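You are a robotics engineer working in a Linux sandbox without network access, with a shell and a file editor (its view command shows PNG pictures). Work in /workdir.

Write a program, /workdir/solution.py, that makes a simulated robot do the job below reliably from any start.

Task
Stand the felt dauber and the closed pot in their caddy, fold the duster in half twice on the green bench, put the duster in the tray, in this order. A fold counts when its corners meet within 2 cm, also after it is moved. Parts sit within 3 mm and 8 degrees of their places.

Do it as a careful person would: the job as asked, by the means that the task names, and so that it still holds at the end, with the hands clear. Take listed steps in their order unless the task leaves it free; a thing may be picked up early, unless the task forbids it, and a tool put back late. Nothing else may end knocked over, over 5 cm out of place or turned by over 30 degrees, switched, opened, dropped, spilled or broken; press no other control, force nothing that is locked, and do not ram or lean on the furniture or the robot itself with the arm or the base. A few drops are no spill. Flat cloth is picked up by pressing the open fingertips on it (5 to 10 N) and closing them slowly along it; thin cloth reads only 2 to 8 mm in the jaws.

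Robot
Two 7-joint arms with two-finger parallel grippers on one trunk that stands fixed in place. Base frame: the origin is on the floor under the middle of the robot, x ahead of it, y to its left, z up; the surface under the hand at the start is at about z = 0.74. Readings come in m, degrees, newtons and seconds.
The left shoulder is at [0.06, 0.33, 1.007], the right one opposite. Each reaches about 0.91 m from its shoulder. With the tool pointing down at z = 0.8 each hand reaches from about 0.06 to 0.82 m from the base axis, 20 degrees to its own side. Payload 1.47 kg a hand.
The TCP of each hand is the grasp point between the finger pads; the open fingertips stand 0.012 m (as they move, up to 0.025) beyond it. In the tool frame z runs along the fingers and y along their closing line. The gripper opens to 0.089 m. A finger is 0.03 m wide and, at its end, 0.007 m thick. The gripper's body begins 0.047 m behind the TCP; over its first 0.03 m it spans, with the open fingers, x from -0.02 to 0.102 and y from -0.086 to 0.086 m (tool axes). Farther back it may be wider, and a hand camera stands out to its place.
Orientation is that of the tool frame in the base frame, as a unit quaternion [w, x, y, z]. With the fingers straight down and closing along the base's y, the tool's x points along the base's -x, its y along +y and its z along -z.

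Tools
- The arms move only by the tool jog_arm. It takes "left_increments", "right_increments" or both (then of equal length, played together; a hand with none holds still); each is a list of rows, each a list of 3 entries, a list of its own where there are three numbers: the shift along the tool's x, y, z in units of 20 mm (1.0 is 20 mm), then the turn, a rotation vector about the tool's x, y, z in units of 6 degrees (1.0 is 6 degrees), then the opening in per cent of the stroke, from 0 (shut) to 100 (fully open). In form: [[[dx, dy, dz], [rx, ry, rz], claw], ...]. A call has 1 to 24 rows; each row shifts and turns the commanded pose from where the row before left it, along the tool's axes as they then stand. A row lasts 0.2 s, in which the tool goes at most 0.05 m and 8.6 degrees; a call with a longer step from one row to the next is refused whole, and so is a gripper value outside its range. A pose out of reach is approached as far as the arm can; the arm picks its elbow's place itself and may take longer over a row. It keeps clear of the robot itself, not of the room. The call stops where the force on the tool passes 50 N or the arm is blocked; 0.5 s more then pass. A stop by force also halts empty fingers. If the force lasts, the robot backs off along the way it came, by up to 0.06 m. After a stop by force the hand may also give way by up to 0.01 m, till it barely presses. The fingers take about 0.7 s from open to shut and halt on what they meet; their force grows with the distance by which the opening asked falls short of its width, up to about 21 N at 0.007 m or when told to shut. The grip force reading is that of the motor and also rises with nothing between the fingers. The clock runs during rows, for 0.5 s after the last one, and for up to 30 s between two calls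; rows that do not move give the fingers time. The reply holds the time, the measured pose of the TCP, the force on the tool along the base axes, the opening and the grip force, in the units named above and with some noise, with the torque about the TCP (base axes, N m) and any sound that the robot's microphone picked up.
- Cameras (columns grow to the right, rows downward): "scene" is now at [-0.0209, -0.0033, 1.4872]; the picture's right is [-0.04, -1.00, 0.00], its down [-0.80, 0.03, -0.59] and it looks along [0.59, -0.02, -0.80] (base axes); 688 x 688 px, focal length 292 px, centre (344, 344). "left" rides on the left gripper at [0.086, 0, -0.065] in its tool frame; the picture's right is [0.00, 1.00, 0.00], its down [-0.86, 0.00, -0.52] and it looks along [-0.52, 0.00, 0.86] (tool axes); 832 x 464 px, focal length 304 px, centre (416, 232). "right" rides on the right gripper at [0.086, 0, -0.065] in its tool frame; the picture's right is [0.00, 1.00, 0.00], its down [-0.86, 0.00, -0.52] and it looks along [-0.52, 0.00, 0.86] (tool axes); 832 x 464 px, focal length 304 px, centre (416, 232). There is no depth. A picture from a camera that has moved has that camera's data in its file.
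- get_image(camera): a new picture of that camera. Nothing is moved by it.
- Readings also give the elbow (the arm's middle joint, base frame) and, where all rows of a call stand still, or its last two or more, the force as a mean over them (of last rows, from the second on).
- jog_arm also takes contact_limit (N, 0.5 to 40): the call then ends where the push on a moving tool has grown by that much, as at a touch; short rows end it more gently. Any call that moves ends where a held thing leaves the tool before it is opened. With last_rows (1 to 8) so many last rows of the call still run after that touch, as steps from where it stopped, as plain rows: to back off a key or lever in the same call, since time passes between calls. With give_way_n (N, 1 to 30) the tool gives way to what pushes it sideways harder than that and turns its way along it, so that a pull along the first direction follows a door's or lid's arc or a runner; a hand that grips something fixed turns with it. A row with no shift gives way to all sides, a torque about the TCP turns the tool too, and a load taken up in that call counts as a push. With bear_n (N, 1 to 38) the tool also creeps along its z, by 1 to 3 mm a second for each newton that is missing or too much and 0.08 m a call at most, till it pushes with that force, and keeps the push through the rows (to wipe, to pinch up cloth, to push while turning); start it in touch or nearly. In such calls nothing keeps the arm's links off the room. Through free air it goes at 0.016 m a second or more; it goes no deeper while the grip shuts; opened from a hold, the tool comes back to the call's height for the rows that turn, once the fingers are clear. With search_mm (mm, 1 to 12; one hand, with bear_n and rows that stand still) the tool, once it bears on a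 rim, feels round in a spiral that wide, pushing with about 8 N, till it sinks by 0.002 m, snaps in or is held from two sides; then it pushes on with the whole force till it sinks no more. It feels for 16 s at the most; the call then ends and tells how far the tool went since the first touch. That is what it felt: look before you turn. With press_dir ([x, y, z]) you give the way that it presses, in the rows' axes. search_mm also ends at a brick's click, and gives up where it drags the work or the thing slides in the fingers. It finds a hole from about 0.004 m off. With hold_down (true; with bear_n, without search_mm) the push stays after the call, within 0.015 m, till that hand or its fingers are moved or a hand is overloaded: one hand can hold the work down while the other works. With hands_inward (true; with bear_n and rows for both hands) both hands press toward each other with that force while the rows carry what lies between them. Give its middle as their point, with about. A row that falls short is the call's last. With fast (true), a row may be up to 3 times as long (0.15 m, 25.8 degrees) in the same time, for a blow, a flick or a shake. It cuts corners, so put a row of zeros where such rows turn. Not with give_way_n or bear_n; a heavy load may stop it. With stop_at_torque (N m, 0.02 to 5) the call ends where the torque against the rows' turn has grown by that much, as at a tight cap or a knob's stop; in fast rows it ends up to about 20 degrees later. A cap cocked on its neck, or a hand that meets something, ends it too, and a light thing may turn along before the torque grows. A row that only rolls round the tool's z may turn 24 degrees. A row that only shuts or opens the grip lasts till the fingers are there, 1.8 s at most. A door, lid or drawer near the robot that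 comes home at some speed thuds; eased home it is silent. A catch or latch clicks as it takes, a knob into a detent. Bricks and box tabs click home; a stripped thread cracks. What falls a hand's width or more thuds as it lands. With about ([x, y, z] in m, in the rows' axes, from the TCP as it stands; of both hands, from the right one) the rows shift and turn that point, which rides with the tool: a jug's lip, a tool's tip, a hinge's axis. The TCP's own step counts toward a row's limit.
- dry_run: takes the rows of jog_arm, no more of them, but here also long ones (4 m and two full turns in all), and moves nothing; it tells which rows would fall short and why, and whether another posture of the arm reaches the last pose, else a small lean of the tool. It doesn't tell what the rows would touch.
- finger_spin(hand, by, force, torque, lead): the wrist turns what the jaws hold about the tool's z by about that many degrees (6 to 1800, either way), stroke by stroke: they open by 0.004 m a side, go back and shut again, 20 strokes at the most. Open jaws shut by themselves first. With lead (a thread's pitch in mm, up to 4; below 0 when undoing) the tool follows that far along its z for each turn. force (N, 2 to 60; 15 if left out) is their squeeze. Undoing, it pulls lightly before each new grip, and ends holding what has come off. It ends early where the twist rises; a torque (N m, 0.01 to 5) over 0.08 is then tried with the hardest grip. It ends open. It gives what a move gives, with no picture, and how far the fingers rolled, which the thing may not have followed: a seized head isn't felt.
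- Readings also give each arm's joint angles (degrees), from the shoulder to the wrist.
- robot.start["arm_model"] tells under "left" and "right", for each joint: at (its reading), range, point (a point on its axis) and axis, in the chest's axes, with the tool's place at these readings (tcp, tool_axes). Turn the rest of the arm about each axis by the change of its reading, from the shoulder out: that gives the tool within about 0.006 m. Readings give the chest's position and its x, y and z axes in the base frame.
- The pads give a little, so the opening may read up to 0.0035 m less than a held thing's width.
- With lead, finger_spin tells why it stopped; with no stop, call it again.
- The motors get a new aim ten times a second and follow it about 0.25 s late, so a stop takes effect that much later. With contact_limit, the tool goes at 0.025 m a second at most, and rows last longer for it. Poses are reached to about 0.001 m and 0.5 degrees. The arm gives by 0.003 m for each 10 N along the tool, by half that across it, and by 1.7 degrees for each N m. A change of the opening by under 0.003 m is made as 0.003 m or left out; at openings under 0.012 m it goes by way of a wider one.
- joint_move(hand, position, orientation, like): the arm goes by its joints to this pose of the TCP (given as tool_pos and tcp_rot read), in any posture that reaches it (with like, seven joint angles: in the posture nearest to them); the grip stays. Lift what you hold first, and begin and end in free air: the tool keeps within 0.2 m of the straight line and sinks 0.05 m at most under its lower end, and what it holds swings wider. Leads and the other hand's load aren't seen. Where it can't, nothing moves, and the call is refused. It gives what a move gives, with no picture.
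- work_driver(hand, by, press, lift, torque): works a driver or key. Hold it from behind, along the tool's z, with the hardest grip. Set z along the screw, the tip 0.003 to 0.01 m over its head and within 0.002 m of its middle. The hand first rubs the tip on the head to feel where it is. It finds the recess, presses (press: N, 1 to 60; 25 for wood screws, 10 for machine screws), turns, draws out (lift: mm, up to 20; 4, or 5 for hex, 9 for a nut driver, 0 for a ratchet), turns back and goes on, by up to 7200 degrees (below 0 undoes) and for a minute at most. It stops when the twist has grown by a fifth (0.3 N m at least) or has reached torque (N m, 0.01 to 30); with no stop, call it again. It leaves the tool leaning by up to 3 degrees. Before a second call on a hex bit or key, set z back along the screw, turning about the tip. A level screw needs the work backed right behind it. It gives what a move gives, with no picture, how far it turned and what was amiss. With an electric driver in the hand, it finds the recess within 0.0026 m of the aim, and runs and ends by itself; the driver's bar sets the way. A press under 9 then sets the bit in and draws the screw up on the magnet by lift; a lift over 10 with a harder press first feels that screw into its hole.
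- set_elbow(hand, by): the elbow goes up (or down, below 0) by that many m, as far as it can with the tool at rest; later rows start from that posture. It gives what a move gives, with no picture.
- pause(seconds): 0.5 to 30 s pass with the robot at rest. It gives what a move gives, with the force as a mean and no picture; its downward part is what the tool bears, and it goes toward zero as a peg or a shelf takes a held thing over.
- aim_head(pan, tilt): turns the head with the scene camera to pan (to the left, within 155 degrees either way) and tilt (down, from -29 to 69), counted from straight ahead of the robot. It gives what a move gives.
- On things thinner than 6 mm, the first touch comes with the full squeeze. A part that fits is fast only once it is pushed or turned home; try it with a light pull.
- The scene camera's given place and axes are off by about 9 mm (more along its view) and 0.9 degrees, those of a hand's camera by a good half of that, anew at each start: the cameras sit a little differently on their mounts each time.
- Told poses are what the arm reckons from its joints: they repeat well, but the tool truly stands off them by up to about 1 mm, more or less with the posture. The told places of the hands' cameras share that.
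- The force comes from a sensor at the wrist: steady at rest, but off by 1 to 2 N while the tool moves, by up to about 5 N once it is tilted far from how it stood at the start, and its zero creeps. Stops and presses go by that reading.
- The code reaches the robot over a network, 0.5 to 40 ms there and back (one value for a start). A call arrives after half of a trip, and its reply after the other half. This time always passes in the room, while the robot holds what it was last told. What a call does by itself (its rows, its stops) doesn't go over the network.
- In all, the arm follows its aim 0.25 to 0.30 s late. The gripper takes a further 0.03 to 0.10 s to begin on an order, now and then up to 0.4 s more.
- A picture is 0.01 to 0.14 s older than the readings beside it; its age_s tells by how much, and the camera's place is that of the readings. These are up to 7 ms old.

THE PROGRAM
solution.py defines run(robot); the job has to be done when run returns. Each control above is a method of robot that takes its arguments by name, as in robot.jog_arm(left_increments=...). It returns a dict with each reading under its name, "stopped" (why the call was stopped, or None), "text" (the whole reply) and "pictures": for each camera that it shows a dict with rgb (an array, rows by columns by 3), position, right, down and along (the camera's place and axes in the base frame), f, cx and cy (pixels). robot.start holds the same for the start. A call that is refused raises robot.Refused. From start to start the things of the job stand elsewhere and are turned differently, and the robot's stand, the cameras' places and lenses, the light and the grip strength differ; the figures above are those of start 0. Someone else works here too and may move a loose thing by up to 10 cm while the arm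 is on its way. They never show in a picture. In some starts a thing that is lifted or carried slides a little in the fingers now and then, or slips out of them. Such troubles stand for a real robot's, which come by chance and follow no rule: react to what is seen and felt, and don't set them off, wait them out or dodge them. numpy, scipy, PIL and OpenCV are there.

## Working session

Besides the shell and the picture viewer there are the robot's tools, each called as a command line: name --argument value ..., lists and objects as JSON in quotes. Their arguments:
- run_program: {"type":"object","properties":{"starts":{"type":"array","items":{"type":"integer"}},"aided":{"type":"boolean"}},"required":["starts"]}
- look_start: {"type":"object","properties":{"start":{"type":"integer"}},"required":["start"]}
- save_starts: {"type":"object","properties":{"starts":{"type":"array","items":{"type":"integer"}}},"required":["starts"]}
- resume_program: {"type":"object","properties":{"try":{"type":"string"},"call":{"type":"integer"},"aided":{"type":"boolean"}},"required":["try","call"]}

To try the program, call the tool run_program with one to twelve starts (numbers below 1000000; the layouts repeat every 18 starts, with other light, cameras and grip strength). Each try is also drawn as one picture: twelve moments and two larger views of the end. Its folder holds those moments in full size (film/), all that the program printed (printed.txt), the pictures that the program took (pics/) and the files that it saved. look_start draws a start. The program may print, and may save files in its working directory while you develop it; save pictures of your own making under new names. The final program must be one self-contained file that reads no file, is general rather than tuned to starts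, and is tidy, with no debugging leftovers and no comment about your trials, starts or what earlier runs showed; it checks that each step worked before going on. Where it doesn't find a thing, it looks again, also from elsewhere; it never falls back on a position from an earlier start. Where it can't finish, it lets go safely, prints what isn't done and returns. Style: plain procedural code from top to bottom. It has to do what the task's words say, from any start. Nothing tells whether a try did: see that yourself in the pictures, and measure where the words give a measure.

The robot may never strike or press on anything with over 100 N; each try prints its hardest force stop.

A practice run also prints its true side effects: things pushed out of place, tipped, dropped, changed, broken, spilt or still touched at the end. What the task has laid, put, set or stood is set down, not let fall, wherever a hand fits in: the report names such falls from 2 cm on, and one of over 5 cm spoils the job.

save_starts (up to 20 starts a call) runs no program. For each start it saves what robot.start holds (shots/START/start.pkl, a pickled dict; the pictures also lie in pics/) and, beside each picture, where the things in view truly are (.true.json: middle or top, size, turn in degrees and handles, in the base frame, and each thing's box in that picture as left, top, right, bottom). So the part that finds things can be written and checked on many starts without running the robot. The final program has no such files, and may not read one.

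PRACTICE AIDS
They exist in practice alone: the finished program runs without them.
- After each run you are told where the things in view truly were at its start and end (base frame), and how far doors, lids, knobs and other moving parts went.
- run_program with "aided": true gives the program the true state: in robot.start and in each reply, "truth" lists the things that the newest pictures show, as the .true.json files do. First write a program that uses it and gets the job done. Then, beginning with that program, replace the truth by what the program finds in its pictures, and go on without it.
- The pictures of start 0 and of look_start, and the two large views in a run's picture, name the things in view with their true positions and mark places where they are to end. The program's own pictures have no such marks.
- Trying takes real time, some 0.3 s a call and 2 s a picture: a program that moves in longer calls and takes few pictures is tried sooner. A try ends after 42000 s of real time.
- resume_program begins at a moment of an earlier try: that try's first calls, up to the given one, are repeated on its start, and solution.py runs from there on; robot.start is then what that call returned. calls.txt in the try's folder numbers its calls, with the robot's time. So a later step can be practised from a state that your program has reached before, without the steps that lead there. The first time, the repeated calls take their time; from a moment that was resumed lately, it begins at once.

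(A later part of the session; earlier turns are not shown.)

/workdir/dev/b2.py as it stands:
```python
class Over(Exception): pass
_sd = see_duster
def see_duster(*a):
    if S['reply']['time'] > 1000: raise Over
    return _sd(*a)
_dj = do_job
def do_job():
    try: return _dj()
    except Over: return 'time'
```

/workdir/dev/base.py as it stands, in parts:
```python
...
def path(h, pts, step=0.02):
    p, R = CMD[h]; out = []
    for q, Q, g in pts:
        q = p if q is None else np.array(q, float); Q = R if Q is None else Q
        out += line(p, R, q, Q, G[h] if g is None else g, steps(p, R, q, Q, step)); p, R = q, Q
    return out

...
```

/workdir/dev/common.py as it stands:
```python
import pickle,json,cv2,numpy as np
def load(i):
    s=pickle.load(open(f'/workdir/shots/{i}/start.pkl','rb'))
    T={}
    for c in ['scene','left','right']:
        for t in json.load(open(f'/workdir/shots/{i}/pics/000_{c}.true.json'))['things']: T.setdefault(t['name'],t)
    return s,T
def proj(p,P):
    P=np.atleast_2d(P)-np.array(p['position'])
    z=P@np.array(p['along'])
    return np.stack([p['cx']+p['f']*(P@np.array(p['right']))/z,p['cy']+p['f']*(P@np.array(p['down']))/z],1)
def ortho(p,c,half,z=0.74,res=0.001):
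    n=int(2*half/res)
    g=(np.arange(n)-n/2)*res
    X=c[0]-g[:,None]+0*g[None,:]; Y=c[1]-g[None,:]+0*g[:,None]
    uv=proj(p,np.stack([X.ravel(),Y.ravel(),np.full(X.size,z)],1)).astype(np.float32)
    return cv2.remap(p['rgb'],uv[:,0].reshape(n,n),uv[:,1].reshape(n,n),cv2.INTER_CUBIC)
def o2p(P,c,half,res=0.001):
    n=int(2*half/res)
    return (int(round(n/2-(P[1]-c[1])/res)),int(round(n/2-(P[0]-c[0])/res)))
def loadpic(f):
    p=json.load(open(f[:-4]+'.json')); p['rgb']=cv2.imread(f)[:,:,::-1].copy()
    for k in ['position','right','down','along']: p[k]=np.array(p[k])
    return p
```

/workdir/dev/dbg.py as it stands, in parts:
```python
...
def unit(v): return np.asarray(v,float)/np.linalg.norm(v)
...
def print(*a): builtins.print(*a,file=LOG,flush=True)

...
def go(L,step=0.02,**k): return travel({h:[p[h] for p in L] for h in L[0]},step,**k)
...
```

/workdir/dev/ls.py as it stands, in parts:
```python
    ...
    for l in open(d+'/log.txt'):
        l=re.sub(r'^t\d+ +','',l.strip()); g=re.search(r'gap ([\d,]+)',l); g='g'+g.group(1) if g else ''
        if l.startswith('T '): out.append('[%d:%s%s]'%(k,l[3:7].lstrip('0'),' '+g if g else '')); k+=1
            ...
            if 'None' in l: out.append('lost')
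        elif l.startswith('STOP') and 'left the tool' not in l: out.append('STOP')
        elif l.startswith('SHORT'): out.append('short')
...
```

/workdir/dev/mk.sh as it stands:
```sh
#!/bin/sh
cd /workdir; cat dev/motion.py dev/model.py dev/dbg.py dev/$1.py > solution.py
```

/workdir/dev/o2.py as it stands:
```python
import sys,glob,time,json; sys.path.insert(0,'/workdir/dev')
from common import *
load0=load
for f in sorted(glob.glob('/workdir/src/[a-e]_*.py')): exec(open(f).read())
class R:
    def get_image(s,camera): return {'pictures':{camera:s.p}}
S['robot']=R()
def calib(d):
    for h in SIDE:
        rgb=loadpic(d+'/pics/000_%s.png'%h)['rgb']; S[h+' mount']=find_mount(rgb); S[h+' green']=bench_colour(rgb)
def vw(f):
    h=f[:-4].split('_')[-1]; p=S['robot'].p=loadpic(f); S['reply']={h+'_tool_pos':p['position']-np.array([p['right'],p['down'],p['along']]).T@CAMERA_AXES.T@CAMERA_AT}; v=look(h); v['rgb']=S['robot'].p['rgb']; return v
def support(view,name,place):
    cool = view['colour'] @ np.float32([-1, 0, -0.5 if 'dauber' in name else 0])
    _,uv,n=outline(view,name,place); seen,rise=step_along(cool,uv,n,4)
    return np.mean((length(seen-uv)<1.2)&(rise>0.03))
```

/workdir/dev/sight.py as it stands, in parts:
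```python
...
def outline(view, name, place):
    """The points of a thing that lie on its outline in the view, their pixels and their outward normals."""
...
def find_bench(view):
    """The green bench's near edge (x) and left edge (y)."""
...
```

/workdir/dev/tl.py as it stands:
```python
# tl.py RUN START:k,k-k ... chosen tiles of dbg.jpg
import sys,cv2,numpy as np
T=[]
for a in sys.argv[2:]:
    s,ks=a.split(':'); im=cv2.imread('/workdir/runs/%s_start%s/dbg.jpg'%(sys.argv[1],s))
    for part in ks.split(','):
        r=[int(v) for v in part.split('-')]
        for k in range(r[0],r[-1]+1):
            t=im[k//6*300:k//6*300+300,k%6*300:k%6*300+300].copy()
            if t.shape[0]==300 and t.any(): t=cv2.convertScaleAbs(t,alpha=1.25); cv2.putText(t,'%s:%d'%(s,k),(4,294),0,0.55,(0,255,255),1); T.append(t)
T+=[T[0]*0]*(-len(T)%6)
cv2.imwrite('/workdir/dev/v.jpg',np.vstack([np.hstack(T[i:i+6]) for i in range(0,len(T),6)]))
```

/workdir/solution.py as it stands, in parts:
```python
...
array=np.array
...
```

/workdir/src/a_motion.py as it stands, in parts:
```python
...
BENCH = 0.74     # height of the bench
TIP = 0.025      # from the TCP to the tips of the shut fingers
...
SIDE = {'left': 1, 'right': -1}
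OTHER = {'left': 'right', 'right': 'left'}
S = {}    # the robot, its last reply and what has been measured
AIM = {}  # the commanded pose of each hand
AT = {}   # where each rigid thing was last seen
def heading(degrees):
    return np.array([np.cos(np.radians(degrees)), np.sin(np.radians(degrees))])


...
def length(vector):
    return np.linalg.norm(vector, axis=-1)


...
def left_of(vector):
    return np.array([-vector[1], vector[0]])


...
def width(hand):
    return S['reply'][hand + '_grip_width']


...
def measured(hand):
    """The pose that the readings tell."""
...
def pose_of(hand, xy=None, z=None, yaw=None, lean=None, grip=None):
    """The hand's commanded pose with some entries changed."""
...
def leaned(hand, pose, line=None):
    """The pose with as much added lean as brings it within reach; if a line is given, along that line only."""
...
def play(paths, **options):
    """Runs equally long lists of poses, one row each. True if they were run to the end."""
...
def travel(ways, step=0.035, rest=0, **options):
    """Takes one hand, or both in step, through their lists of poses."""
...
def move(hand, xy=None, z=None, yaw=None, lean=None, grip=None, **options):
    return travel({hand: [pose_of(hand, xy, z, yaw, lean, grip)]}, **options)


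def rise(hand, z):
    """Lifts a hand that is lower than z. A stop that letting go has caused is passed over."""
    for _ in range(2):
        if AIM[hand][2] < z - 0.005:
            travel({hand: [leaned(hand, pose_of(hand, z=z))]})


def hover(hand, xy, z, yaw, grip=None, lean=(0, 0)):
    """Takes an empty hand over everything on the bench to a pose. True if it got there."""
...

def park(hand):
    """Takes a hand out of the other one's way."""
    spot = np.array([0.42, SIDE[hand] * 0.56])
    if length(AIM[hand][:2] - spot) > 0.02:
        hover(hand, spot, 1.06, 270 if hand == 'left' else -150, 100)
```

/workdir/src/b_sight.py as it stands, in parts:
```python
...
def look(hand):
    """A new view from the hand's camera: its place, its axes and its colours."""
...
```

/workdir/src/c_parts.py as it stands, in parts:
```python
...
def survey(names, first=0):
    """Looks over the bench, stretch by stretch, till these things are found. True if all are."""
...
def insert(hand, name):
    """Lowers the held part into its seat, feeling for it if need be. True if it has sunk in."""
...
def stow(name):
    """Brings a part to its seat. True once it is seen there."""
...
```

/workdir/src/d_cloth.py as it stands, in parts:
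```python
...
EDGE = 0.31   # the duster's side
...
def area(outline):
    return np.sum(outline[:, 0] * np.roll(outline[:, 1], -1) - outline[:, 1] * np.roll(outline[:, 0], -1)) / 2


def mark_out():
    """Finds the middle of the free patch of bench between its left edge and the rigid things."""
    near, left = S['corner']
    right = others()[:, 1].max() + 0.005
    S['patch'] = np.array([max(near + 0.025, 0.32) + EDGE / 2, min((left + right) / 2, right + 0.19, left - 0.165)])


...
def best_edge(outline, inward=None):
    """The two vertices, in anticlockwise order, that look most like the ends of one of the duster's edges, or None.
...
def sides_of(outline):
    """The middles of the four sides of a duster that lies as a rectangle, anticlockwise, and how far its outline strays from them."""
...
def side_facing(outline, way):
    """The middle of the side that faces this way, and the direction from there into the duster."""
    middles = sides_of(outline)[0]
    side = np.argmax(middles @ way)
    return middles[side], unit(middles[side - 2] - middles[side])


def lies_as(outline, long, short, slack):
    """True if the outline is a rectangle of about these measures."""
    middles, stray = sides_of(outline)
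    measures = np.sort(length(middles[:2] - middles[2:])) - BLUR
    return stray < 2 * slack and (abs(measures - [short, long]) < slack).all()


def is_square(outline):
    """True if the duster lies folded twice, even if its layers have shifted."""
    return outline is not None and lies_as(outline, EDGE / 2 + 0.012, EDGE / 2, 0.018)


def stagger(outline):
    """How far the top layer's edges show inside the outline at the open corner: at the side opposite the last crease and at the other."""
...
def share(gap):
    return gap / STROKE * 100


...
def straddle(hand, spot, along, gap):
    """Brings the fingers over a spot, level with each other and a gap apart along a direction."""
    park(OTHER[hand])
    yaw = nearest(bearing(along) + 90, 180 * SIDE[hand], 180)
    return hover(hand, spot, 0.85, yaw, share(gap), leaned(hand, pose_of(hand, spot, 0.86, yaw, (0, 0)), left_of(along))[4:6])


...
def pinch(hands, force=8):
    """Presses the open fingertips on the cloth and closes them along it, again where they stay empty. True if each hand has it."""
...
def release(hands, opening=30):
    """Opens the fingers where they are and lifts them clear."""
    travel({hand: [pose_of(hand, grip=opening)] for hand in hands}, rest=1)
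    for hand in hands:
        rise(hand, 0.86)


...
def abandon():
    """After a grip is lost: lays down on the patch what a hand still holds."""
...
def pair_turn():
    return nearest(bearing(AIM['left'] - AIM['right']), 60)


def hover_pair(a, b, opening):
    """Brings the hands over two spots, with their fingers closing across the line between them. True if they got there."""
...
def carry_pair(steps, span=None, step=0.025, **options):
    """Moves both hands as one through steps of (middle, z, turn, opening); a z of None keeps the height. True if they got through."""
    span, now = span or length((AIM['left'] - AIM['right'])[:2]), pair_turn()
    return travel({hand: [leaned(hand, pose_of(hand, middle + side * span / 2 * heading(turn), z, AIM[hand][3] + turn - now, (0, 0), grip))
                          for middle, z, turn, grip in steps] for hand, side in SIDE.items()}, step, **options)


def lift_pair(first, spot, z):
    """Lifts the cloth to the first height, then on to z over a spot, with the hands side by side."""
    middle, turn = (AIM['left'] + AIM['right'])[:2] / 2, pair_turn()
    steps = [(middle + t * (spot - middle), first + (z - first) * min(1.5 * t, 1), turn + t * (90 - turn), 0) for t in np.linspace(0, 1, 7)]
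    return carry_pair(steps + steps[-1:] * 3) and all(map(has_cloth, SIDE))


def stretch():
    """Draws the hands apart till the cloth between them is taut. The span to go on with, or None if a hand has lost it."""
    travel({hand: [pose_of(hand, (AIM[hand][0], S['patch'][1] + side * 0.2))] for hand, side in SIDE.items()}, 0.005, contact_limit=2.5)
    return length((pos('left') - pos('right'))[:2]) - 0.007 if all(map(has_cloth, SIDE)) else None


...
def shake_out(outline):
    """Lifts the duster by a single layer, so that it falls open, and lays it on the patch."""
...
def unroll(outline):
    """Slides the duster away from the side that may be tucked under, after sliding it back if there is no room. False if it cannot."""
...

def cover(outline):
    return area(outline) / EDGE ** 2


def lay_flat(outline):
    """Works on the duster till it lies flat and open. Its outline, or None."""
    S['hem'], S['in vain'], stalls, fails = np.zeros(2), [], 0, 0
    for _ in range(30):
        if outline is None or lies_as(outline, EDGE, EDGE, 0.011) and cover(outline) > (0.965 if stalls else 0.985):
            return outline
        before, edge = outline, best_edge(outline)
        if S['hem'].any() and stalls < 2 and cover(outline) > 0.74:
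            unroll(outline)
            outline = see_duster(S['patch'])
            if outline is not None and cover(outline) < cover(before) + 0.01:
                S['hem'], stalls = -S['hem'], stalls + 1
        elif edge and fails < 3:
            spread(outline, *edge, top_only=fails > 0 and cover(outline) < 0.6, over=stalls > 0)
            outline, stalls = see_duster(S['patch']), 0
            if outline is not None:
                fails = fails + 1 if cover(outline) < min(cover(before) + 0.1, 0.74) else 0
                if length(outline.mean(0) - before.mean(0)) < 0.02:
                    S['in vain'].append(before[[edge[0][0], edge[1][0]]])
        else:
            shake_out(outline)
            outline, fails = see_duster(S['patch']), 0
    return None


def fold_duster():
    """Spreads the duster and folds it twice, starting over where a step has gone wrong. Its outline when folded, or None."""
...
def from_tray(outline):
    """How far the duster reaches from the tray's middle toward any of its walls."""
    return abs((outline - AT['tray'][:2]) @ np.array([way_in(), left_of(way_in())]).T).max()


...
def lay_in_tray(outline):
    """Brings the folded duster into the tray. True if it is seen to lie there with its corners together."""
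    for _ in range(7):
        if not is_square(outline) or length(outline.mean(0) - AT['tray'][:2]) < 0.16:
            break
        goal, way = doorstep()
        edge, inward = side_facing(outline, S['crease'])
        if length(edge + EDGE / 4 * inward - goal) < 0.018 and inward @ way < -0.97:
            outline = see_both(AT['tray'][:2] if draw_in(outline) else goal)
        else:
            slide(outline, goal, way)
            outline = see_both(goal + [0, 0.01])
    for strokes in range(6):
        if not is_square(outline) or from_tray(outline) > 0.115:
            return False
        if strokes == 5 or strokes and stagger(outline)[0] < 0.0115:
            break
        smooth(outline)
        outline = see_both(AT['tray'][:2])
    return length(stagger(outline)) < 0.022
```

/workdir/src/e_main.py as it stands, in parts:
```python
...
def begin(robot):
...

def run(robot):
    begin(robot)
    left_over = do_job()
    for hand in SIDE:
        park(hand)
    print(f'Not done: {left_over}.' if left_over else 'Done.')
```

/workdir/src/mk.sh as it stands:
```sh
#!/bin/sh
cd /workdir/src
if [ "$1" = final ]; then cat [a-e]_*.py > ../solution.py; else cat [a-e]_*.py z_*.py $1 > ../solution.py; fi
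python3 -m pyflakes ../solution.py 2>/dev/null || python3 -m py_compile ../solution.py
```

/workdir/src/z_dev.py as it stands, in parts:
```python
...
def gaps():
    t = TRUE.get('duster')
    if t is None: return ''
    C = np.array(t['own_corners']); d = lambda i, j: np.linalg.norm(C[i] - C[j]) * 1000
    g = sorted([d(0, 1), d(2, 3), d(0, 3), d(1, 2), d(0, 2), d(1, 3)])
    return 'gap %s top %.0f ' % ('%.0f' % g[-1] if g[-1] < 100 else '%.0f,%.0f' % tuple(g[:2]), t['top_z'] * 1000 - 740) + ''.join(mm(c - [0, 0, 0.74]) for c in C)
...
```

```bash
cd /workdir; grep -h -B2 -A2 "STOP" runs/071_start{55,64}/log.txt | grep -v "left the tool" | head -14 | cut -c1-190; echo; grep -B3 -A3 "STOP" runs/071_start61/log.txt | grep -v "left the tool" | tail -22| cut -c1-200; python3 dev/tl.py 071 61:17-22 58:9-12 57:9,10; cat > dev/cr.py <<'E'
from o2 import *
import pickle
def blunt(outline):
    m=sides_of(outline)[0]; c=m.mean(0); lines=[]
    for k in range(4):
        n=unit(m[k]-m[k-2]); P=outline[(abs((outline-m[k])@n)<0.02)&(abs((outline-m[k])@left_of(n))<0.11)]
        a,b=np.polyfit((P-m[k])@left_of(n),(P-m[k])@n,1); nn=n-a*left_of(n); lines.append((nn,nn@(m[k]+b*n)))
    return [length(outline-np.linalg.solve([lines[k][0],lines[k-1][0]],[lines[k][1],lines[k-1][1]])).min() for k in range(4)]
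for f in sorted(glob.glob('/workdir/runs/0[67]*/data.pkl')):
    for k,D in enumerate(pickle.load(open(f,'rb'))):
        o=D['outline']
        if cover(o)>0.96:
            C=np.array(D['truth']['own_corners']); d=length(C-C[[2,3,0,1]])[:2]
            P=np.array([a+b for a,b in zip(sides_of(o)[0],np.roll(sides_of(o)[0],1,0))])-sides_of(o)[0].mean(0)
            print(f.split('/')[3].replace('start',''),k,'A%.3f'%cover(o),'s%.0f'%(1000*sides_of(o)[1]),'blunt',np.round(np.array(blunt(o))*1000).astype(int),'diag',(d*1000).round(),'z',((C[:,2]-.74)*1000).round().max())
E
cd dev; python3 cr.py | head -50
```

```text
t27 pick right dauber True (399 -360 787) w19.2 F [0.0, -0.0, 0.0] (398 -358) foot 740.0 tilt 0
t29 carry right dauber True (394 -292 815) w19.2 F [0.0, -0.0, 0.0] (393 -291) foot 768.0 tilt 0
t33   STOP jog_arm stopped in row 3 (right hand): it sank and bears again, or is held from two sides; the commanded pose is now the measured one
t33   SEARCH from ['(395 -292 801)']
t36 insert right dauber True (396 -292 791) w18.9 F [-0.0, -0.0, 1.0] (393 -292) foot 744.0 tilt 2
--
t28 pick right dauber True (330 -352 787) w19.1 F [-0.0, 0.0, 0.0] (331 -351) foot 740.0 tilt 1
t31 carry right dauber True (467 -300 815) w19.1 F [-0.0, -0.0, -0.0] (469 -299) foot 768.0 tilt 3
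t34   STOP jog_arm stopped in row 3 (right hand): it sank and bears again, or is held from two sides; the commanded pose is now the measured one
t34   SEARCH from ['(468 -299 801)']
t40 insert right dauber True (466 -296 789) w18.9 F [-1.0, -0.0, 0.0] (466 -296) foot 744.0 tilt 0
--
t270 UNROLL True 
t279 T A0.84 266x304 s158 

t602 T A0.19 132x142 s82 
t660   span 142 [1.6, 3.2]
t671 SPREAD  
t671   STOP jog_arm stopped in row 4 (left hand): the force on the tool passed its limit at 58 N (the readings are from after the stop) (hand on the other arm); the commanded pose 
t671   SHORT ['arm can: row 3 (row 3: the arm would meet the other arm; short by 0.004 m and 0.0 degrees)'] {'right': [0.28, 0.12, 1.06, -94.78, 0.0, 0.0, 55.0]}
t672   STOP jog_arm stopped in row 4 (left hand): the force on the tool passed its limit at 60 N (the readings are from after the stop) (hand on the other arm); the commanded pose 
t682 T A0.28 146x160 s97 
t711   span 197 [1.6, 3.6]
t722 SPREAD  
061_22 0 A1.012 s13 blunt [6 4 4 8] diag [436. 427.] z 11.0
062_20 2 A0.972 s18 blunt [ 6 13  3  7] diag [426. 427.] z 27.0
062_20 3 A0.982 s15 blunt [ 5 12  1 10] diag [429. 434.] z 9.0
062_26 3 A0.996 s14 blunt [11  8  6  4] diag [430. 434.] z 3.0
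062_26 4 A0.970 s83 blunt [7 9 9 8] diag [421. 427.] z 5.0
062_26 6 A1.008 s8 blunt [9 7 4 3] diag [429. 439.] z 9.0
062_30 4 A1.001 s12 blunt [10  3 14  3] diag [437. 419.] z 9.0
062_30 21 A1.000 s10 blunt [10  3  9  4] diag [429. 422.] z 14.0
062_36 4 A1.010 s9 blunt [9 2 5 5] diag [442. 429.] z 3.0
062_36 15 A0.972 s12 blunt [16  4  4  7] diag [428. 411.] z 14.0
062_36 16 A0.974 s12 blunt [16  5  3  8] diag [428. 411.] z 15.0
062_36 18 A0.985 s11 blunt [11  8  5  8] diag [422. 424.] z 16.0
062_36 19 A0.962 s13 blunt [ 8  6 10 11] diag [415. 417.] z 15.0
062_36 21 A0.996 s18 blunt [ 4 10 12 11] diag [429. 424.] z 9.0
063_37 3 A1.001 s10 blunt [7 7 5 1] diag [433. 436.] z 4.0
063_38 3 A1.002 s11 blunt [ 2 12  7  9] diag [428. 431.] z 11.0
063_39 3 A1.012 s7 blunt [2 4 4 5] diag [439. 438.] z 2.0
063_39 11 A0.974 s28 blunt [11 15 10  9] diag [393. 420.] z 7.0
063_39 12 A0.983 s81 blunt [5 9 8 8] diag [434. 413.] z 7.0
063_40 3 A0.988 s41 blunt [31  7  5  6] diag [435. 371.] z 2.0
063_41 3 A0.995 s11 blunt [ 9  5 10  7] diag [425. 432.] z 10.0
063_42 12 A0.965 s12 blunt [15  5  5  4] diag [409. 404.] z 11.0
063_43 11 A1.001 s12 blunt [9 6 5 6] diag [440. 428.] z 1.0
063_44 3 A0.999 s10 blunt [14  4  6  6] diag [426. 433.] z 9.0
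063_44 14 A0.965 s14 blunt [10  8  7  8] diag [426. 417.] z 16.0
063_45 3 A0.992 s7 blunt [11 12  2  4] diag [431. 415.] z 11.0
063_46 3 A1.001 s7 blunt [11 15  2  1] diag [439. 415.] z 1.0
063_47 3 A1.011 s10 blunt [3 7 5 3] diag [433. 440.] z 8.0
063_54 5 A1.006 s8 blunt [8 6 0 7] diag [430. 429.] z 10.0
071_55 6 A1.004 s22 blunt [23  9  4  8] diag [429. 405.] z 23.0
071_55 7 A0.997 s16 blunt [20  9  9  7] diag [430. 405.] z 23.0
071_56 3 A0.999 s10 blunt [5 9 2 3] diag [431. 438.] z 2.0
071_57 14 A0.994 s10 blunt [14  6  6  5] diag [433. 429.] z 9.0
071_58 3 A0.987 s36 blunt [11  4  5 27] diag [434. 377.] z 6.0
071_58 4 A0.998 s6 blunt [10  4  4  0] diag [435. 433.] z 5.0
071_58 5 A0.998 s6 blunt [12  3  5  2] diag [435. 435.] z 6.0
071_58 23 A0.990 s14 blunt [3 8 5 2] diag [439. 429.] z 16.0
071_60 6 A0.996 s32 blunt [27  5  4  3] diag [440. 384.] z 9.0
071_60 7 A0.980 s39 blunt [19  6  6  9] diag [438. 378.] z 9.0
071_60 8 A0.997 s30 blunt [24  7  5  3] diag [438. 387.] z 9.0
071_60 9 A0.990 s32 blunt [ 0 26  7  6] diag [439. 379.] z 9.0
071_60 10 A1.002 s30 blunt [24  7  5  2] diag [439. 387.] z 9.0
071_60 11 A1.007 s30 blunt [23  6  5  3] diag [441. 388.] z 9.0
071_60 12 A1.003 s26 blunt [24  5  5  5] diag [441. 388.] z 9.0
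071_61 3 A0.988 s9 blunt [ 8 10  8  7] diag [432. 422.] z 7.0
071_61 25 A0.996 s14 blunt [10  8  9 10] diag [433. 415.] z 8.0
071_62 21 A1.006 s16 blunt [3 6 8 8] diag [436. 420.] z 16.0
071_64 8 A0.967 s65 blunt [17 10  3  4] diag [436. 406.] z 5.0
071_64 9 A0.980 s59 blunt [14 11  4  5] diag [438. 410.] z 4.0
071_64 10 A0.978 s63 blunt [18  9  3  4] diag [436. 409.] z 5.0
```

View /workdir/dev/v.jpg

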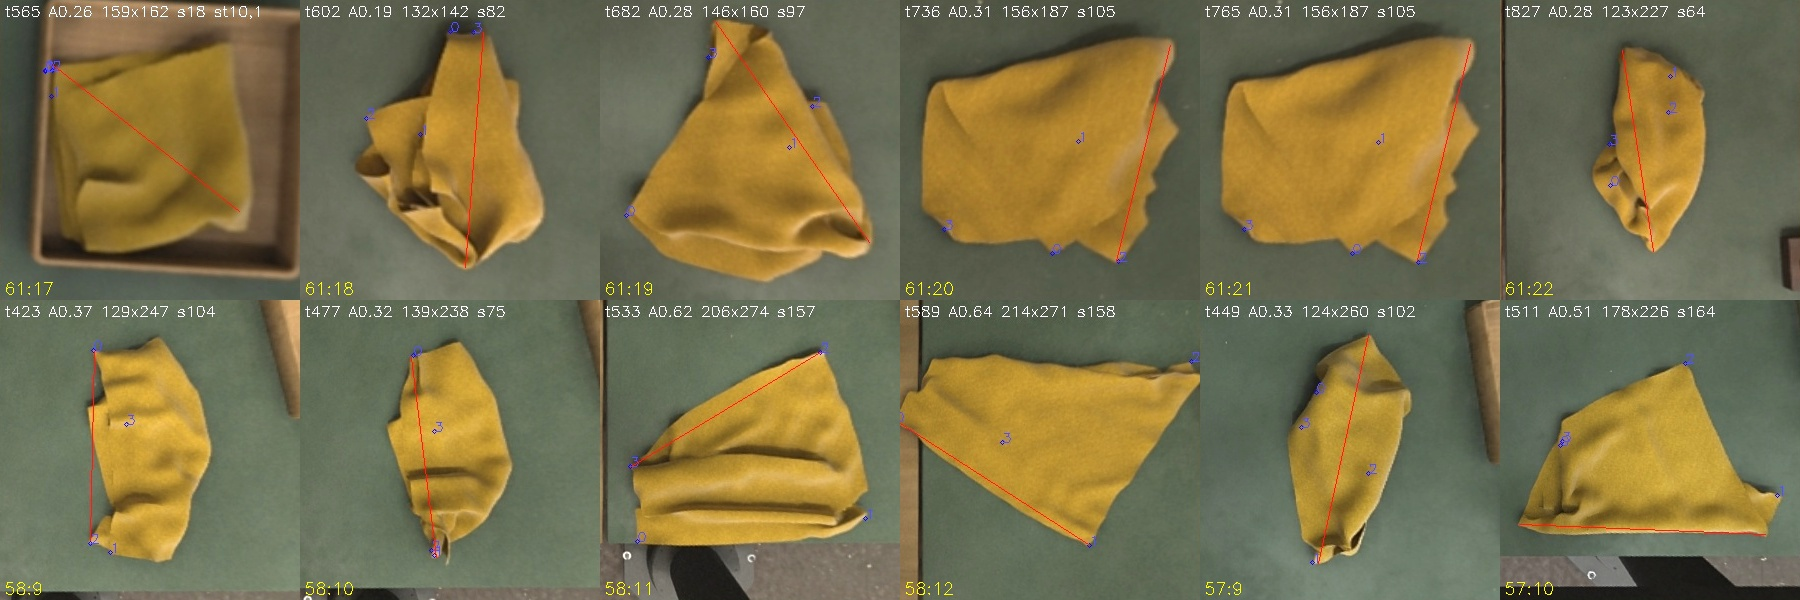

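```bash
cd /workdir/dev; cat > cr.py <<'E'
from o2 import *
import pickle
R=[]
for f in sorted(glob.glob('/workdir/runs/0[67]*/data.pkl')):
    DD=pickle.load(open(f,'rb'))
    for k,D in enumerate(DD):
        o=D['outline']
        if cover(o)>0.96:
            C=np.array(D['truth']['own_corners']); d=length(C-C[[2,3,0,1]])[:2]
            m=sides_of(o)[0]; u,v=unit(m[0]-m[2]),unit(m[1]-m[3])
            e=[np.ptp(o@unit(u+s*v)) for s in (1,-1)]
            nx=''
            if k+1<len(DD) and lies_as(DD[k+1]['outline'],EDGE,EDGE/2,0.012):
                N=np.array(DD[k+1]['truth']['own_corners']); g=np.sort(length(N[:,None]-N[None])[np.triu_indices(4,1)])[:2]; nx='F1 gap %.0f,%.0f'%tuple(g*1000)
            R.append((min(e),'%s:%d A%.3f s%.0f ext %.0f %.0f true %.0f %.0f %s'%(f.split('/')[3].replace('start',''),k,cover(o),1000*sides_of(o)[1],*(1000*np.sort(e)),*(1000*np.sort(d)),nx)))
for r in sorted(R):
    if 'F1' in r[1] or r[1][:3]=='071' and r[1][4:6] not in ('60',): print(r[1])
E
python3 cr.py
```

```text
071_58:3 A0.987 s36 ext 401 431 true 377 434 
071_64:8 A0.967 s65 ext 406 429 true 406 436 
071_64:12 A0.978 s68 ext 408 431 true 407 438 
071_64:9 A0.980 s59 ext 408 434 true 410 438 
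071_64:10 A0.978 s63 ext 408 431 true 409 436 
071_64:13 A0.985 s60 ext 409 435 true 412 440 
071_64:11 A0.984 s63 ext 409 434 true 410 439 
071_55:7 A0.997 s16 ext 410 428 true 405 430 F1 gap 23,43
071_65:17 A0.977 s19 ext 411 435 true 396 435 
071_65:19 A0.984 s43 ext 412 431 true 401 438 
071_55:6 A1.004 s22 ext 414 429 true 405 429 
071_65:18 A0.991 s45 ext 415 435 true 403 438 
071_61:25 A0.996 s14 ext 417 431 true 415 433 
071_65:20 A0.993 s45 ext 418 437 true 406 439 
062_36:21 A0.996 s18 ext 420 428 true 424 429 F1 gap 10,21
071_61:3 A0.988 s9 ext 421 428 true 422 432 F1 gap 2,11
063_43:11 A1.001 s12 ext 422 434 true 428 440 F1 gap 5,7
062_30:4 A1.001 s12 ext 422 435 true 419 437 F1 gap 12,14
063_46:3 A1.001 s7 ext 422 431 true 415 439 F1 gap 6,17
063_41:3 A0.995 s11 ext 423 428 true 425 432 F1 gap 6,8
062_20:3 A0.982 s15 ext 423 428 true 429 434 F1 gap 4,8
062_30:21 A1.000 s10 ext 424 429 true 422 429 F1 gap 8,12
063_44:3 A0.999 s10 ext 424 428 true 426 433 F1 gap 2,6
071_58:23 A0.990 s14 ext 424 434 true 429 439 
063_38:3 A1.002 s11 ext 425 429 true 428 431 F1 gap 6,8
063_45:3 A0.992 s7 ext 425 427 true 415 431 F1 gap 5,10
071_57:14 A0.994 s10 ext 425 429 true 429 433 F1 gap 6,14
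061_22:0 A1.012 s13 ext 425 440 true 427 436 F1 gap 8,14
071_56:3 A0.999 s10 ext 426 435 true 431 438 F1 gap 4,13
062_36:4 A1.010 s9 ext 426 438 true 429 442 F1 gap 7,8
071_62:21 A1.006 s16 ext 427 434 true 420 436 F1 gap 13,18
063_54:5 A1.006 s8 ext 427 434 true 429 430 F1 gap 13,36
071_58:5 A0.998 s6 ext 428 429 true 435 435 F1 gap 7,15
071_58:4 A0.998 s6 ext 428 432 true 433 435 
062_26:6 A1.008 s8 ext 429 433 true 429 439 F1 gap 5,8
063_37:3 A1.001 s10 ext 429 431 true 433 436 F1 gap 4,5
063_47:3 A1.011 s10 ext 430 436 true 433 440 F1 gap 6,6
063_39:3 A1.012 s7 ext 432 438 true 438 439 F1 gap 1,6
```

```bash
cd /workdir/src; cat > /tmp/ed.py <<'E'
import re
def sub(f,a,b):
    s=open(f).read(); assert s.count(a)==1,(f,a,s.count(a)); open(f,'w').write(s.replace(a,b))
def fun(f,name,new):
    s=open(f).read(); m=re.search(r'^def %s\(.*?(?=^\n\n|\Z)'%name,s,re.S|re.M); assert m,name
    open(f,'w').write(s[:m.start()]+new.lstrip('\n')+s[m.end():])
E
cp /tmp/ed.py ../dev/ed.py; cat > /tmp/e1.py <<'E'
import sys; sys.path.insert(0,'/workdir/dev')
from ed import *
f='d_cloth.py'
fun('a_motion.py','park','''
def park(hand):
    """Takes a hand out of the other one's way, sideways at first where the two are close."""
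    spot, gap = np.array([0.42, SIDE[hand] * 0.56]), (AIM[hand] - AIM[OTHER[hand]])[:2]
    if length(AIM[hand][:2] - spot) > 0.02:
        if length(gap) < 0.26:
            travel({hand: [leaned(hand, pose_of(hand, AIM[OTHER[hand]][:2] + 0.28 * unit(gap), max(AIM[hand][2], 0.88)))]})
        hover(hand, spot, 1.06, 270 if hand == 'left' else -150, 100)
''')
fun(f,'spread','''
def spread(outline, a, b, top_only):
    """Takes the duster by two vertices, stretches it in the air and draws it down on the patch, with the same face up.

    This leaves a hem tucked under the edge that was held.
    """
    inward = left_of(unit(outline[b[0]] - outline[a[0]]))
    deep, opening, force = (0.013, 45, 6) if top_only else (0.005, 55, 8)
    if not (hover_pair(*[outline[i] + 0.029 * halving + deep * inward for i, _, halving in (a, b)], opening) and pinch(SIDE, force)):
        return release(SIDE)
    way = heading(0 if inward @ left_of(heading(pair_turn())) > 0 else 180)
    end = np.array([min(S['patch'][0] + 0.22, 0.75) if way[0] > 0 else max(S['corner'][0] + 0.03, 0.3), S['patch'][1]])
    span = lift_pair(0.82, end - 0.3 * way, 1.07) and stretch()
    if span and cover(outline) > 0.86:
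        carry_pair([(end + s * way, 1.07, 90, 0) for s in np.repeat([-0.24, -0.33, -0.24, -0.3, -0.3, -0.3], 2)], span, 0.1, fast=True)
    slope = ((-0.31, 1.05), (-0.28, 1.0), (-0.03, 0.785), (0, 0.769))
    if not (span and all(map(has_cloth, SIDE)) and carry_pair([(end + s * way, z, 90, 0) for s, z in slope], span)):
        return abandon()
    play({hand: [pose_of(hand, AIM[hand][:2] + 0.024 * part * way, grip=55 * part) for part in np.r_[0, 0, np.linspace(0, 1, 6), 1]] for hand in SIDE})
    release(SIDE, 55)
    S['hem'] = way
''')
fun(f,'cover','''
def is_flat(outline):
    """True if the duster lies open, with none of its corners turned in."""
    if cover(outline) < 0.975 or not lies_as(outline, EDGE, EDGE, 0.011):
        return False
    inward = side_facing(outline, heading(0))[1]
    return min(np.ptp(outline @ unit(inward + side * left_of(inward))) for side in (1, -1)) > EDGE * 2 ** 0.5 - 0.019
''')
sub(f,'def mark_out():','def cover(outline):\n    return area(outline) / EDGE ** 2\n\n\ndef mark_out():')
fun(f,'lay_flat','''
def lay_flat(outline):
    """Works on the duster till it lies flat and open. Its outline, or None."""
    S['hem'], S['in vain'], hemmed, fails = np.zeros(2), [], False, 0
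    for _ in range(40):
        if outline is None or is_flat(outline):
            return outline
        before, edge = outline, best_edge(outline)
        if hemmed and cover(outline) > 0.86:
            unroll(outline)
            outline, hemmed = see_duster(S['patch']), False
        elif edge and fails < 3 and from_tray(outline) > 0.14:
            spread(outline, *edge, top_only=fails > 0 and cover(outline) < 0.6)
            outline, hemmed = see_duster(S['patch']), S['hem'].any()
            if outline is not None:
                fails = fails + 1 if cover(outline) < min(cover(before) + 0.1, 0.74) else 0
                if length(outline.mean(0) - before.mean(0)) < 0.02:
                    S['in vain'].append(before[[edge[0][0], edge[1][0]]])
        else:
            shake_out(outline)
            outline, hemmed, fails = see_duster(S['patch']), False, 0
    return None
''')
fun(f,'smooth','''
def smooth(outline, crease, other):
    """Pins a crease with one finger and strokes the top layer out with the other, on the half that is far from the other crease."""
    edge, inward = side_facing(outline, crease)
    pinned = edge + 0.015 * inward - 0.03 * other
    back = np.clip((edge - AT['tray'][:2]) @ inward + 0.085, 0, 0.015)
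    if straddle('right', pinned + 0.009 * inward, inward, 0.058):
        travel({'right': [pose_of('right', z=BENCH + 0.06), pose_of('right', pinned + 0.029 * inward, BENCH + 0.035)]}, 0.012)
        move('right', z=BENCH + 0.008, step=0.005, contact_limit=3)
        play({'right': [AIM['right']] * 3}, bear_n=10)
        play({'right': [pose_of('right', pinned + (0.029 + part * (0.012 - back)) * inward, grip=share(0.058 + part * 0.024))
                        for part in np.r_[np.linspace(0, 1, 6), 1]]}, bear_n=10)
    rise('right', 0.86)
''')
sub(f,'''    for strokes in range(6):
        if not is_square(outline) or from_tray(outline) > 0.115:
            return False
        if strokes == 5 or strokes and stagger(outline)[0] < 0.0115:
            break
        smooth(outline)
''','''    creases = [S['crease'], -left_of(S['crease'])]
    for strokes in range(7):
        if not is_square(outline) or from_tray(outline) > 0.115:
            return False
        excess = stagger(outline) - [0.0115, 0.015]
        if strokes == 6 or strokes and excess.max() < 0:
            break
        worse = int(strokes > 0 and excess[1] > excess[0])
        smooth(outline, creases[worse], creases[1 - worse])
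''')
fun('e_main.py','do_job','''
def do_job():
    """Does the steps in their order. Gives what is not done, or None."""
    hover('left', (0.42, 0.42), 1.08, 270)
    S['corner'] = find_bench(look('left'))
    if not survey(['caddy', 'dauber', 'pot', 'lid', 'tray']):
        return 'nothing is put away, since the caddy, the tray or one of the parts was not found'
    for name in ('dauber', 'pot', 'lid'):
        if not stow(name):
            return f'the {name} is not in its place, and the steps after that are left'
    for _ in range(4):
        survey(['tray'])
        mark_out()
        outline = fold_duster()
        if outline is None:
            return 'the duster is not folded and not in the tray'
        if lay_in_tray(outline):
            return next((f'the {name} has left its place' for name in ('dauber', 'lid') if not stow(name)), None)
    return 'the duster does not lie folded in the tray'


def set_down(hand):
    """Lowers what the hand still holds till it bears, and lets go."""
    AIM[hand] = measured(hand)
    if 0.0008 < width(hand) < 0.06 and S['reply'][hand + '_grip_force'] > 3:
        move(hand, z=BENCH + TIP + 0.005, grip=0, step=0.005, contact_limit=4)
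    release([hand], 100)
''')
fun('e_main.py','run','''
def run(robot):
    begin(robot)
    try:
        left_over = do_job()
    except robot.Refused as refusal:
        left_over = f'the job was broken off, since the robot refused a move ({refusal})'
        for hand in SIDE:
            set_down(hand)
    for hand in SIDE:
        park(hand)
    print(f'Not done: {left_over}.' if left_over else 'Done.')
''')
E
python3 /tmp/e1.py; sh mk.sh ../dev/b2.py; sed -i "s/g='g'+g.group(1) if g else ''/g='g'+g.group(1) if g else ''; st=re.search(r' st(\\\\d+,\\\\d+)',l); g+=' s'+st.group(1) if st else ''/" ../dev/ls.py; sed -i "s/'left the tool' not in l:/'left the tool' not in l and 'it sank' not in l:/" ../dev/ls.py; python3 ../dev/ls.py 071 56; grep -n "def lay_in_tray" -A28 d_cloth.py | tail -14
```

```text
56 [0:.28] S [1:.71] S [2:.91] U [3:1.00] F1 [4:.52 g4,13] PE(d42 w7.2>7.2) F2 [5:.26 g14 s1,14] pat [6:.26 g12 s0,12] slide [7:.26 g13 s0,13] PE(d50 w12.8>12.8) draw_in [8:.27 g19 s18,8] smooth [9:.27 g11 s2,8] lay_in_tray do_job
558-        else:
559-            slide(outline, goal, way)
560-            outline = see_both(goal + [0, 0.01])
561-    creases = [S['crease'], -left_of(S['crease'])]
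562-    for strokes in range(7):
563-        if not is_square(outline) or from_tray(outline) > 0.115:
564-            return False
565-        excess = stagger(outline) - [0.0115, 0.015]
566-        if strokes == 6 or strokes and excess.max() < 0:
567-            break
568-        worse = int(strokes > 0 and excess[1] > excess[0])
569-        smooth(outline, creases[worse], creases[1 - worse])
570-        outline = see_both(AT['tray'][:2])
571-    return length(stagger(outline)) < 0.022
```

run_program --starts '[67,68,69,70,71,72,77,78,80,81,83,84]' --aided true

```text
start 67: the program ran to its end; ended at 508 s after 274 calls; force stops 0; side effects: none; picture: runs/073_start67/film.png
truly, at the start (base frame, m): caddy middle [0.362, -0.254, 0.748], turned -96.0 degrees; turned pot middle [0.344, -0.103, 0.759], turned 115.0 degrees; turned lid middle [0.254, -0.158, 0.756], turned -43.0 degrees; felt dauber middle [0.276, -0.243, 0.767], turned -179.0 degrees; duster middle [0.339, 0.118, 0.756], its own corners [[0.386, 0.133, 0.741], [0.436, 0.072, 0.763], [0.235, 0.087, 0.741], [0.288, 0.209, 0.741]], 29% lying open; green bench top [0.54, -0.32, 0.74], turned 180.0 degrees; tray top [0.554, -0.174, 0.745], turned -108.0 degrees; maple pillar middle [0.312, -0.373, 0.822], turned -90.0 degrees; maple pillar middle [0.312, -0.421, 0.822], turned -90.0 degrees; vane wheel middle [0.478, -0.43, 0.763], turned -90.0 degrees; maple pillar middle [0.312, -0.469, 0.822], turned -90.0 degrees; tray middle [0.554, -0.174, 0.755], turned -108.0 degrees; red candle middle [0.258, -0.373, 0.78], turned -90.0 degrees; maple pillar middle [0.312, -0.517, 0.822], turned -90.0 degrees; red candle middle [0.258, -0.421, 0.78], turned -90.0 degrees; pillar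 rack middle [0.285, -0.445, 0.752], turned -90.0 degrees
truly, at the end (base frame, m): caddy middle [0.362, -0.254, 0.748], turned -97.0 degrees; turned pot middle [0.365, -0.227, 0.763], turned 115.0 degrees; turned lid middle [0.365, -0.227, 0.79], turned -43.0 degrees; felt dauber middle [0.357, -0.297, 0.771], turned -180.0 degrees; duster middle [0.554, -0.163, 0.748], its own corners [[0.642, -0.131, 0.748], [0.636, -0.099, 0.746], [0.637, -0.102, 0.752], [0.643, -0.108, 0.751]], 27% lying open; green bench top [0.54, -0.32, 0.74], turned 180.0 degrees; tray top [0.554, -0.174, 0.745], turned -108.0 degrees; maple pillar middle [0.312, -0.517, 0.822], turned -90.0 degrees; maple pillar middle [0.312, -0.469, 0.822], turned -90.0 degrees; maple pillar middle [0.312, -0.421, 0.822], turned -90.0 degrees; red tape gun middle [0.404, 0.45, 0.769], turned 0.0 degrees; pyramid base middle [0.445, -0.64, 0.755], turned -90.0 degrees; maple pillar middle [0.312, -0.373, 0.822], turned -90.0 degrees; postal carton back wall middle [0.38, 0.65, 0.751], turned to 178.0 degrees (shut 90.0, open 0.0); turned tree middle [0.258, -0.596, 0.783], turned -90.0 degrees; postal carton back top flap middle [0.469, 0.65, 0.751], turned to 0.0 degrees (shut 90.0, open 0.0)
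truly, parts that move: postal carton right wall turns from 90 (shut) to 0 (open) degrees: 2 at the start, 2 to 2 on the way, 2 at the end; postal carton back wall turns from 90 (shut) to 0 (open) degrees: 178 at the start, 178 to 178 on the way, 178 at the end; postal carton back top flap turns from 90 (shut) to 0 (open) degrees: 0 at the start, 0 to 0 on the way, 0 at the end; postal carton back bottom flap turns from 90 (shut) to 0 (open) degrees: 0 at the start, 0 to 0 on the way, 0 at the end; postal carton left wall turns from 90 (shut) to 0 (open) degrees: 2 at the start, 2 to 2 on the way, 2 at the end; postal carton left top flap turns from 90 (shut) to 0 (open) degrees: 0 at the start, 0 to 0 on the way, 0 at the end; postal carton front bottom flap turns from 90 (shut) to 0 (open) degrees: 0 at the start, 0 to 0 on the way, 0 at the end
Done.

start 68: the program ran to its end; ended at 523 s after 298 calls; force stops 0; side effects: none; picture: runs/073_start68/film.png
truly, at the start (base frame, m): caddy middle [0.38, -0.198, 0.748], turned -100.0 degrees; turned pot middle [0.334, -0.01, 0.759], turned 93.0 degrees; turned lid middle [0.229, -0.037, 0.756], turned -78.0 degrees; felt dauber middle [0.291, -0.254, 0.767], turned 161.0 degrees; duster middle [0.383, 0.165, 0.756], its own corners [[0.423, 0.178, 0.741], [0.479, 0.126, 0.767], [0.268, 0.141, 0.741], [0.371, 0.252, 0.741]], 28% lying open; green bench top [0.54, -0.27, 0.74], turned -180.0 degrees; tray top [0.576, -0.151, 0.745], turned -98.0 degrees; maple pillar middle [0.312, -0.323, 0.822], turned -90.0 degrees; maple pillar middle [0.312, -0.371, 0.822], turned -90.0 degrees; maple pillar middle [0.312, -0.419, 0.822], turned -90.0 degrees; red candle middle [0.258, -0.323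, 0.78], turned -90.0 degrees; tray middle [0.576, -0.151, 0.755], turned -98.0 degrees; vane wheel middle [0.478, -0.38, 0.763], turned -90.0 degrees; red candle middle [0.258, -0.371, 0.78], turned -90.0 degrees; maple pillar middle [0.312, -0.467, 0.822], turned -90.0 degrees; pillar rack middle [0.285, -0.395, 0.752], turned -90.0 degrees
truly, at the end (base frame, m): caddy middle [0.38, -0.197, 0.748], turned -99.0 degrees; turned pot middle [0.384, -0.17, 0.763], turned 97.0 degrees; turned lid middle [0.385, -0.169, 0.79], turned -78.0 degrees; felt dauber middle [0.373, -0.24, 0.771], turned 161.0 degrees; duster middle [0.579, -0.126, 0.748], its own corners [[0.66, -0.069, 0.757], [0.656, -0.064, 0.745], [0.659, -0.063, 0.746], [0.663, -0.063, 0.746]], 26% lying open; green bench top [0.54, -0.27, 0.74], turned -180.0 degrees; tray top [0.576, -0.151, 0.745], turned -98.0 degrees; maple pillar middle [0.312, -0.467, 0.822], turned -90.0 degrees; red tape gun middle [0.404, 0.5, 0.769], turned 0.0 degrees; maple pillar middle [0.312, -0.419, 0.822], turned -90.0 degrees; pyramid base middle [0.445, -0.59, 0.755], turned -90.0 degrees; fan shaft middle [0.258, -0.734, 0.825], turned -90.0 degrees; turned tree middle [0.258, -0.546, 0.783], turned -90.0 degrees; turned tree middle [0.258, -0.593, 0.783], turned -90.0 degrees; maple pillar middle [0.312, -0.371, 0.822], turned -90.0 degrees; turned tree middle [0.258, -0.64, 0.783], turned -90.0 degrees
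truly, parts that move: postal carton back wall turns from 90 (shut) to 0 (open) degrees: 178 at the start, 178 to 178 on the way, 178 at the end; postal carton back top flap turns from 90 (shut) to 0 (open) degrees: 0 at the start, 0 to 0 on the way, 0 at the end; postal carton back bottom flap turns from 90 (shut) to 0 (open) degrees: 0 at the start, 0 to 0 on the way, 0 at the end; postal carton left wall turns from 90 (shut) to 0 (open) degrees: 2 at the start, 2 to 2 on the way, 2 at the end; postal carton left top flap turns from 90 (shut) to 0 (open) degrees: 0 at the start, 0 to 0 on the way, 0 at the end; postal carton front bottom flap turns from 90 (shut) to 0 (open) degrees: 0 at the start, 0 to 0 on the way, 0 at the end
Done.

start 69: the program ran to its end; ended at 1031 s after 558 calls; force stops 0; side effects: none; picture: runs/073_start69/film.png
truly, at the start (base frame, m): caddy middle [0.438, -0.146, 0.748], turned -92.0 degrees; turned pot middle [0.386, 0.039, 0.759], turned -133.0 degrees; turned lid middle [0.35, -0.149, 0.756], turned -88.0 degrees; felt dauber middle [0.357, -0.258, 0.767], turned -164.0 degrees; duster middle [0.46, 0.248, 0.757], its own corners [[0.49, 0.302, 0.741], [0.559, 0.223, 0.763], [0.369, 0.167, 0.741], [0.426, 0.317, 0.741]], 28% lying open; green bench top [0.64, -0.27, 0.74], turned 180.0 degrees; tray top [0.633, -0.104, 0.745], turned -96.0 degrees; maple pillar middle [0.412, -0.323, 0.822], turned -90.0 degrees; maple pillar middle [0.412, -0.371, 0.822], turned -90.0 degrees; red candle middle [0.358, -0.323, 0.78], turned -90.0 degrees; maple pillar middle [0.412, -0.419, 0.822], turned -90.0 degrees; red candle middle [0.358, -0.371, 0.78], turned -90.0 degrees; pillar rack middle [0.385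, -0.395, 0.752], turned -90.0 degrees; red candle middle [0.358, -0.419, 0.78], turned -90.0 degrees; maple pillar middle [0.412, -0.467, 0.822], turned -90.0 degrees; tray middle [0.633, -0.104, 0.755], turned -96.0 degrees
truly, at the end (base frame, m): caddy middle [0.438, -0.145, 0.748], turned -92.0 degrees; turned pot middle [0.44, -0.116, 0.763], turned -136.0 degrees; turned lid middle [0.439, -0.116, 0.79], turned -88.0 degrees; felt dauber middle [0.437, -0.187, 0.771], turned -165.0 degrees; duster middle [0.459, 0.195, 0.742], its own corners [[0.557, 0.357, 0.741], [0.608, 0.069, 0.742], [0.331, 0.047, 0.76], [0.339, 0.315, 0.745]], 88% lying open; green bench top [0.64, -0.27, 0.74], turned 180.0 degrees; tray top [0.633, -0.104, 0.745], turned -96.0 degrees; maple pillar middle [0.412, -0.467, 0.822], turned -90.0 degrees; fan shaft middle [0.358, -0.734, 0.825], turned -90.0 degrees; maple pillar middle [0.412, -0.419, 0.822], turned -90.0 degrees; turned tree middle [0.358, -0.546, 0.783], turned -90.0 degrees; turned tree middle [0.358, -0.593, 0.783], turned -90.0 degrees; turned tree middle [0.358, -0.64, 0.783], turned -90.0 degrees; red candle middle [0.358, -0.467, 0.78], turned -90.0 degrees; maple pillar middle [0.412, -0.371, 0.822], turned -90.0 degrees; turned tree middle [0.358, -0.687, 0.783], turned -90.0 degrees
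truly, parts that move: postal carton back bottom flap turns from 90 (shut) to 0 (open) degrees: 0 at the start, 0 to 0 on the way, 0 at the end; postal carton back wall turns from 90 (shut) to 0 (open) degrees: 178 at the start, 178 to 178 on the way, 178 at the end; postal carton back top flap turns from 90 (shut) to 0 (open) degrees: 0 at the start, 0 to 0 on the way, 0 at the end; postal carton front bottom flap turns from 90 (shut) to 0 (open) degrees: 0 at the start, 0 to 0 on the way, 0 at the end; postal carton left bottom flap turns from 90 (shut) to 0 (open) degrees: 0 at the start, 0 to 0 on the way, 0 at the end
Not done: time.

start 70: the program ran to its end; ended at 1023 s after 493 calls; force stops 0; side effects: none; picture: runs/073_start70/film.png
truly, at the start (base frame, m): caddy middle [0.443, -0.146, 0.748], turned -100.0 degrees; turned pot middle [0.346, -0.168, 0.759], turned 165.0 degrees; turned lid middle [0.419, -0.015, 0.756], turned 44.0 degrees; felt dauber middle [0.394, -0.253, 0.767], turned -131.0 degrees; duster middle [0.442, 0.207, 0.754], its own corners [[0.511, 0.195, 0.742], [0.531, 0.154, 0.761], [0.318, 0.185, 0.741], [0.442, 0.3, 0.741]], 30% lying open; green bench top [0.64, -0.27, 0.74], turned 180.0 degrees; tray top [0.642, -0.118, 0.745], turned -76.0 degrees; maple pillar middle [0.412, -0.323, 0.822], turned -90.0 degrees; maple pillar middle [0.412, -0.371, 0.822], turned -90.0 degrees; red candle middle [0.358, -0.323, 0.78], turned -90.0 degrees; maple pillar middle [0.412, -0.419, 0.822], turned -90.0 degrees; red candle middle [0.358, -0.371, 0.78], turned -90.0 degrees; maple pillar middle [0.412, -0.467, 0.822], turned -90.0 degrees; red candle middle [0.358, -0.419, 0.78], turned -90.0 degrees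; pillar rack middle [0.385, -0.395, 0.752], turned -90.0 degrees; red candle middle [0.358, -0.467, 0.78], turned -90.0 degrees
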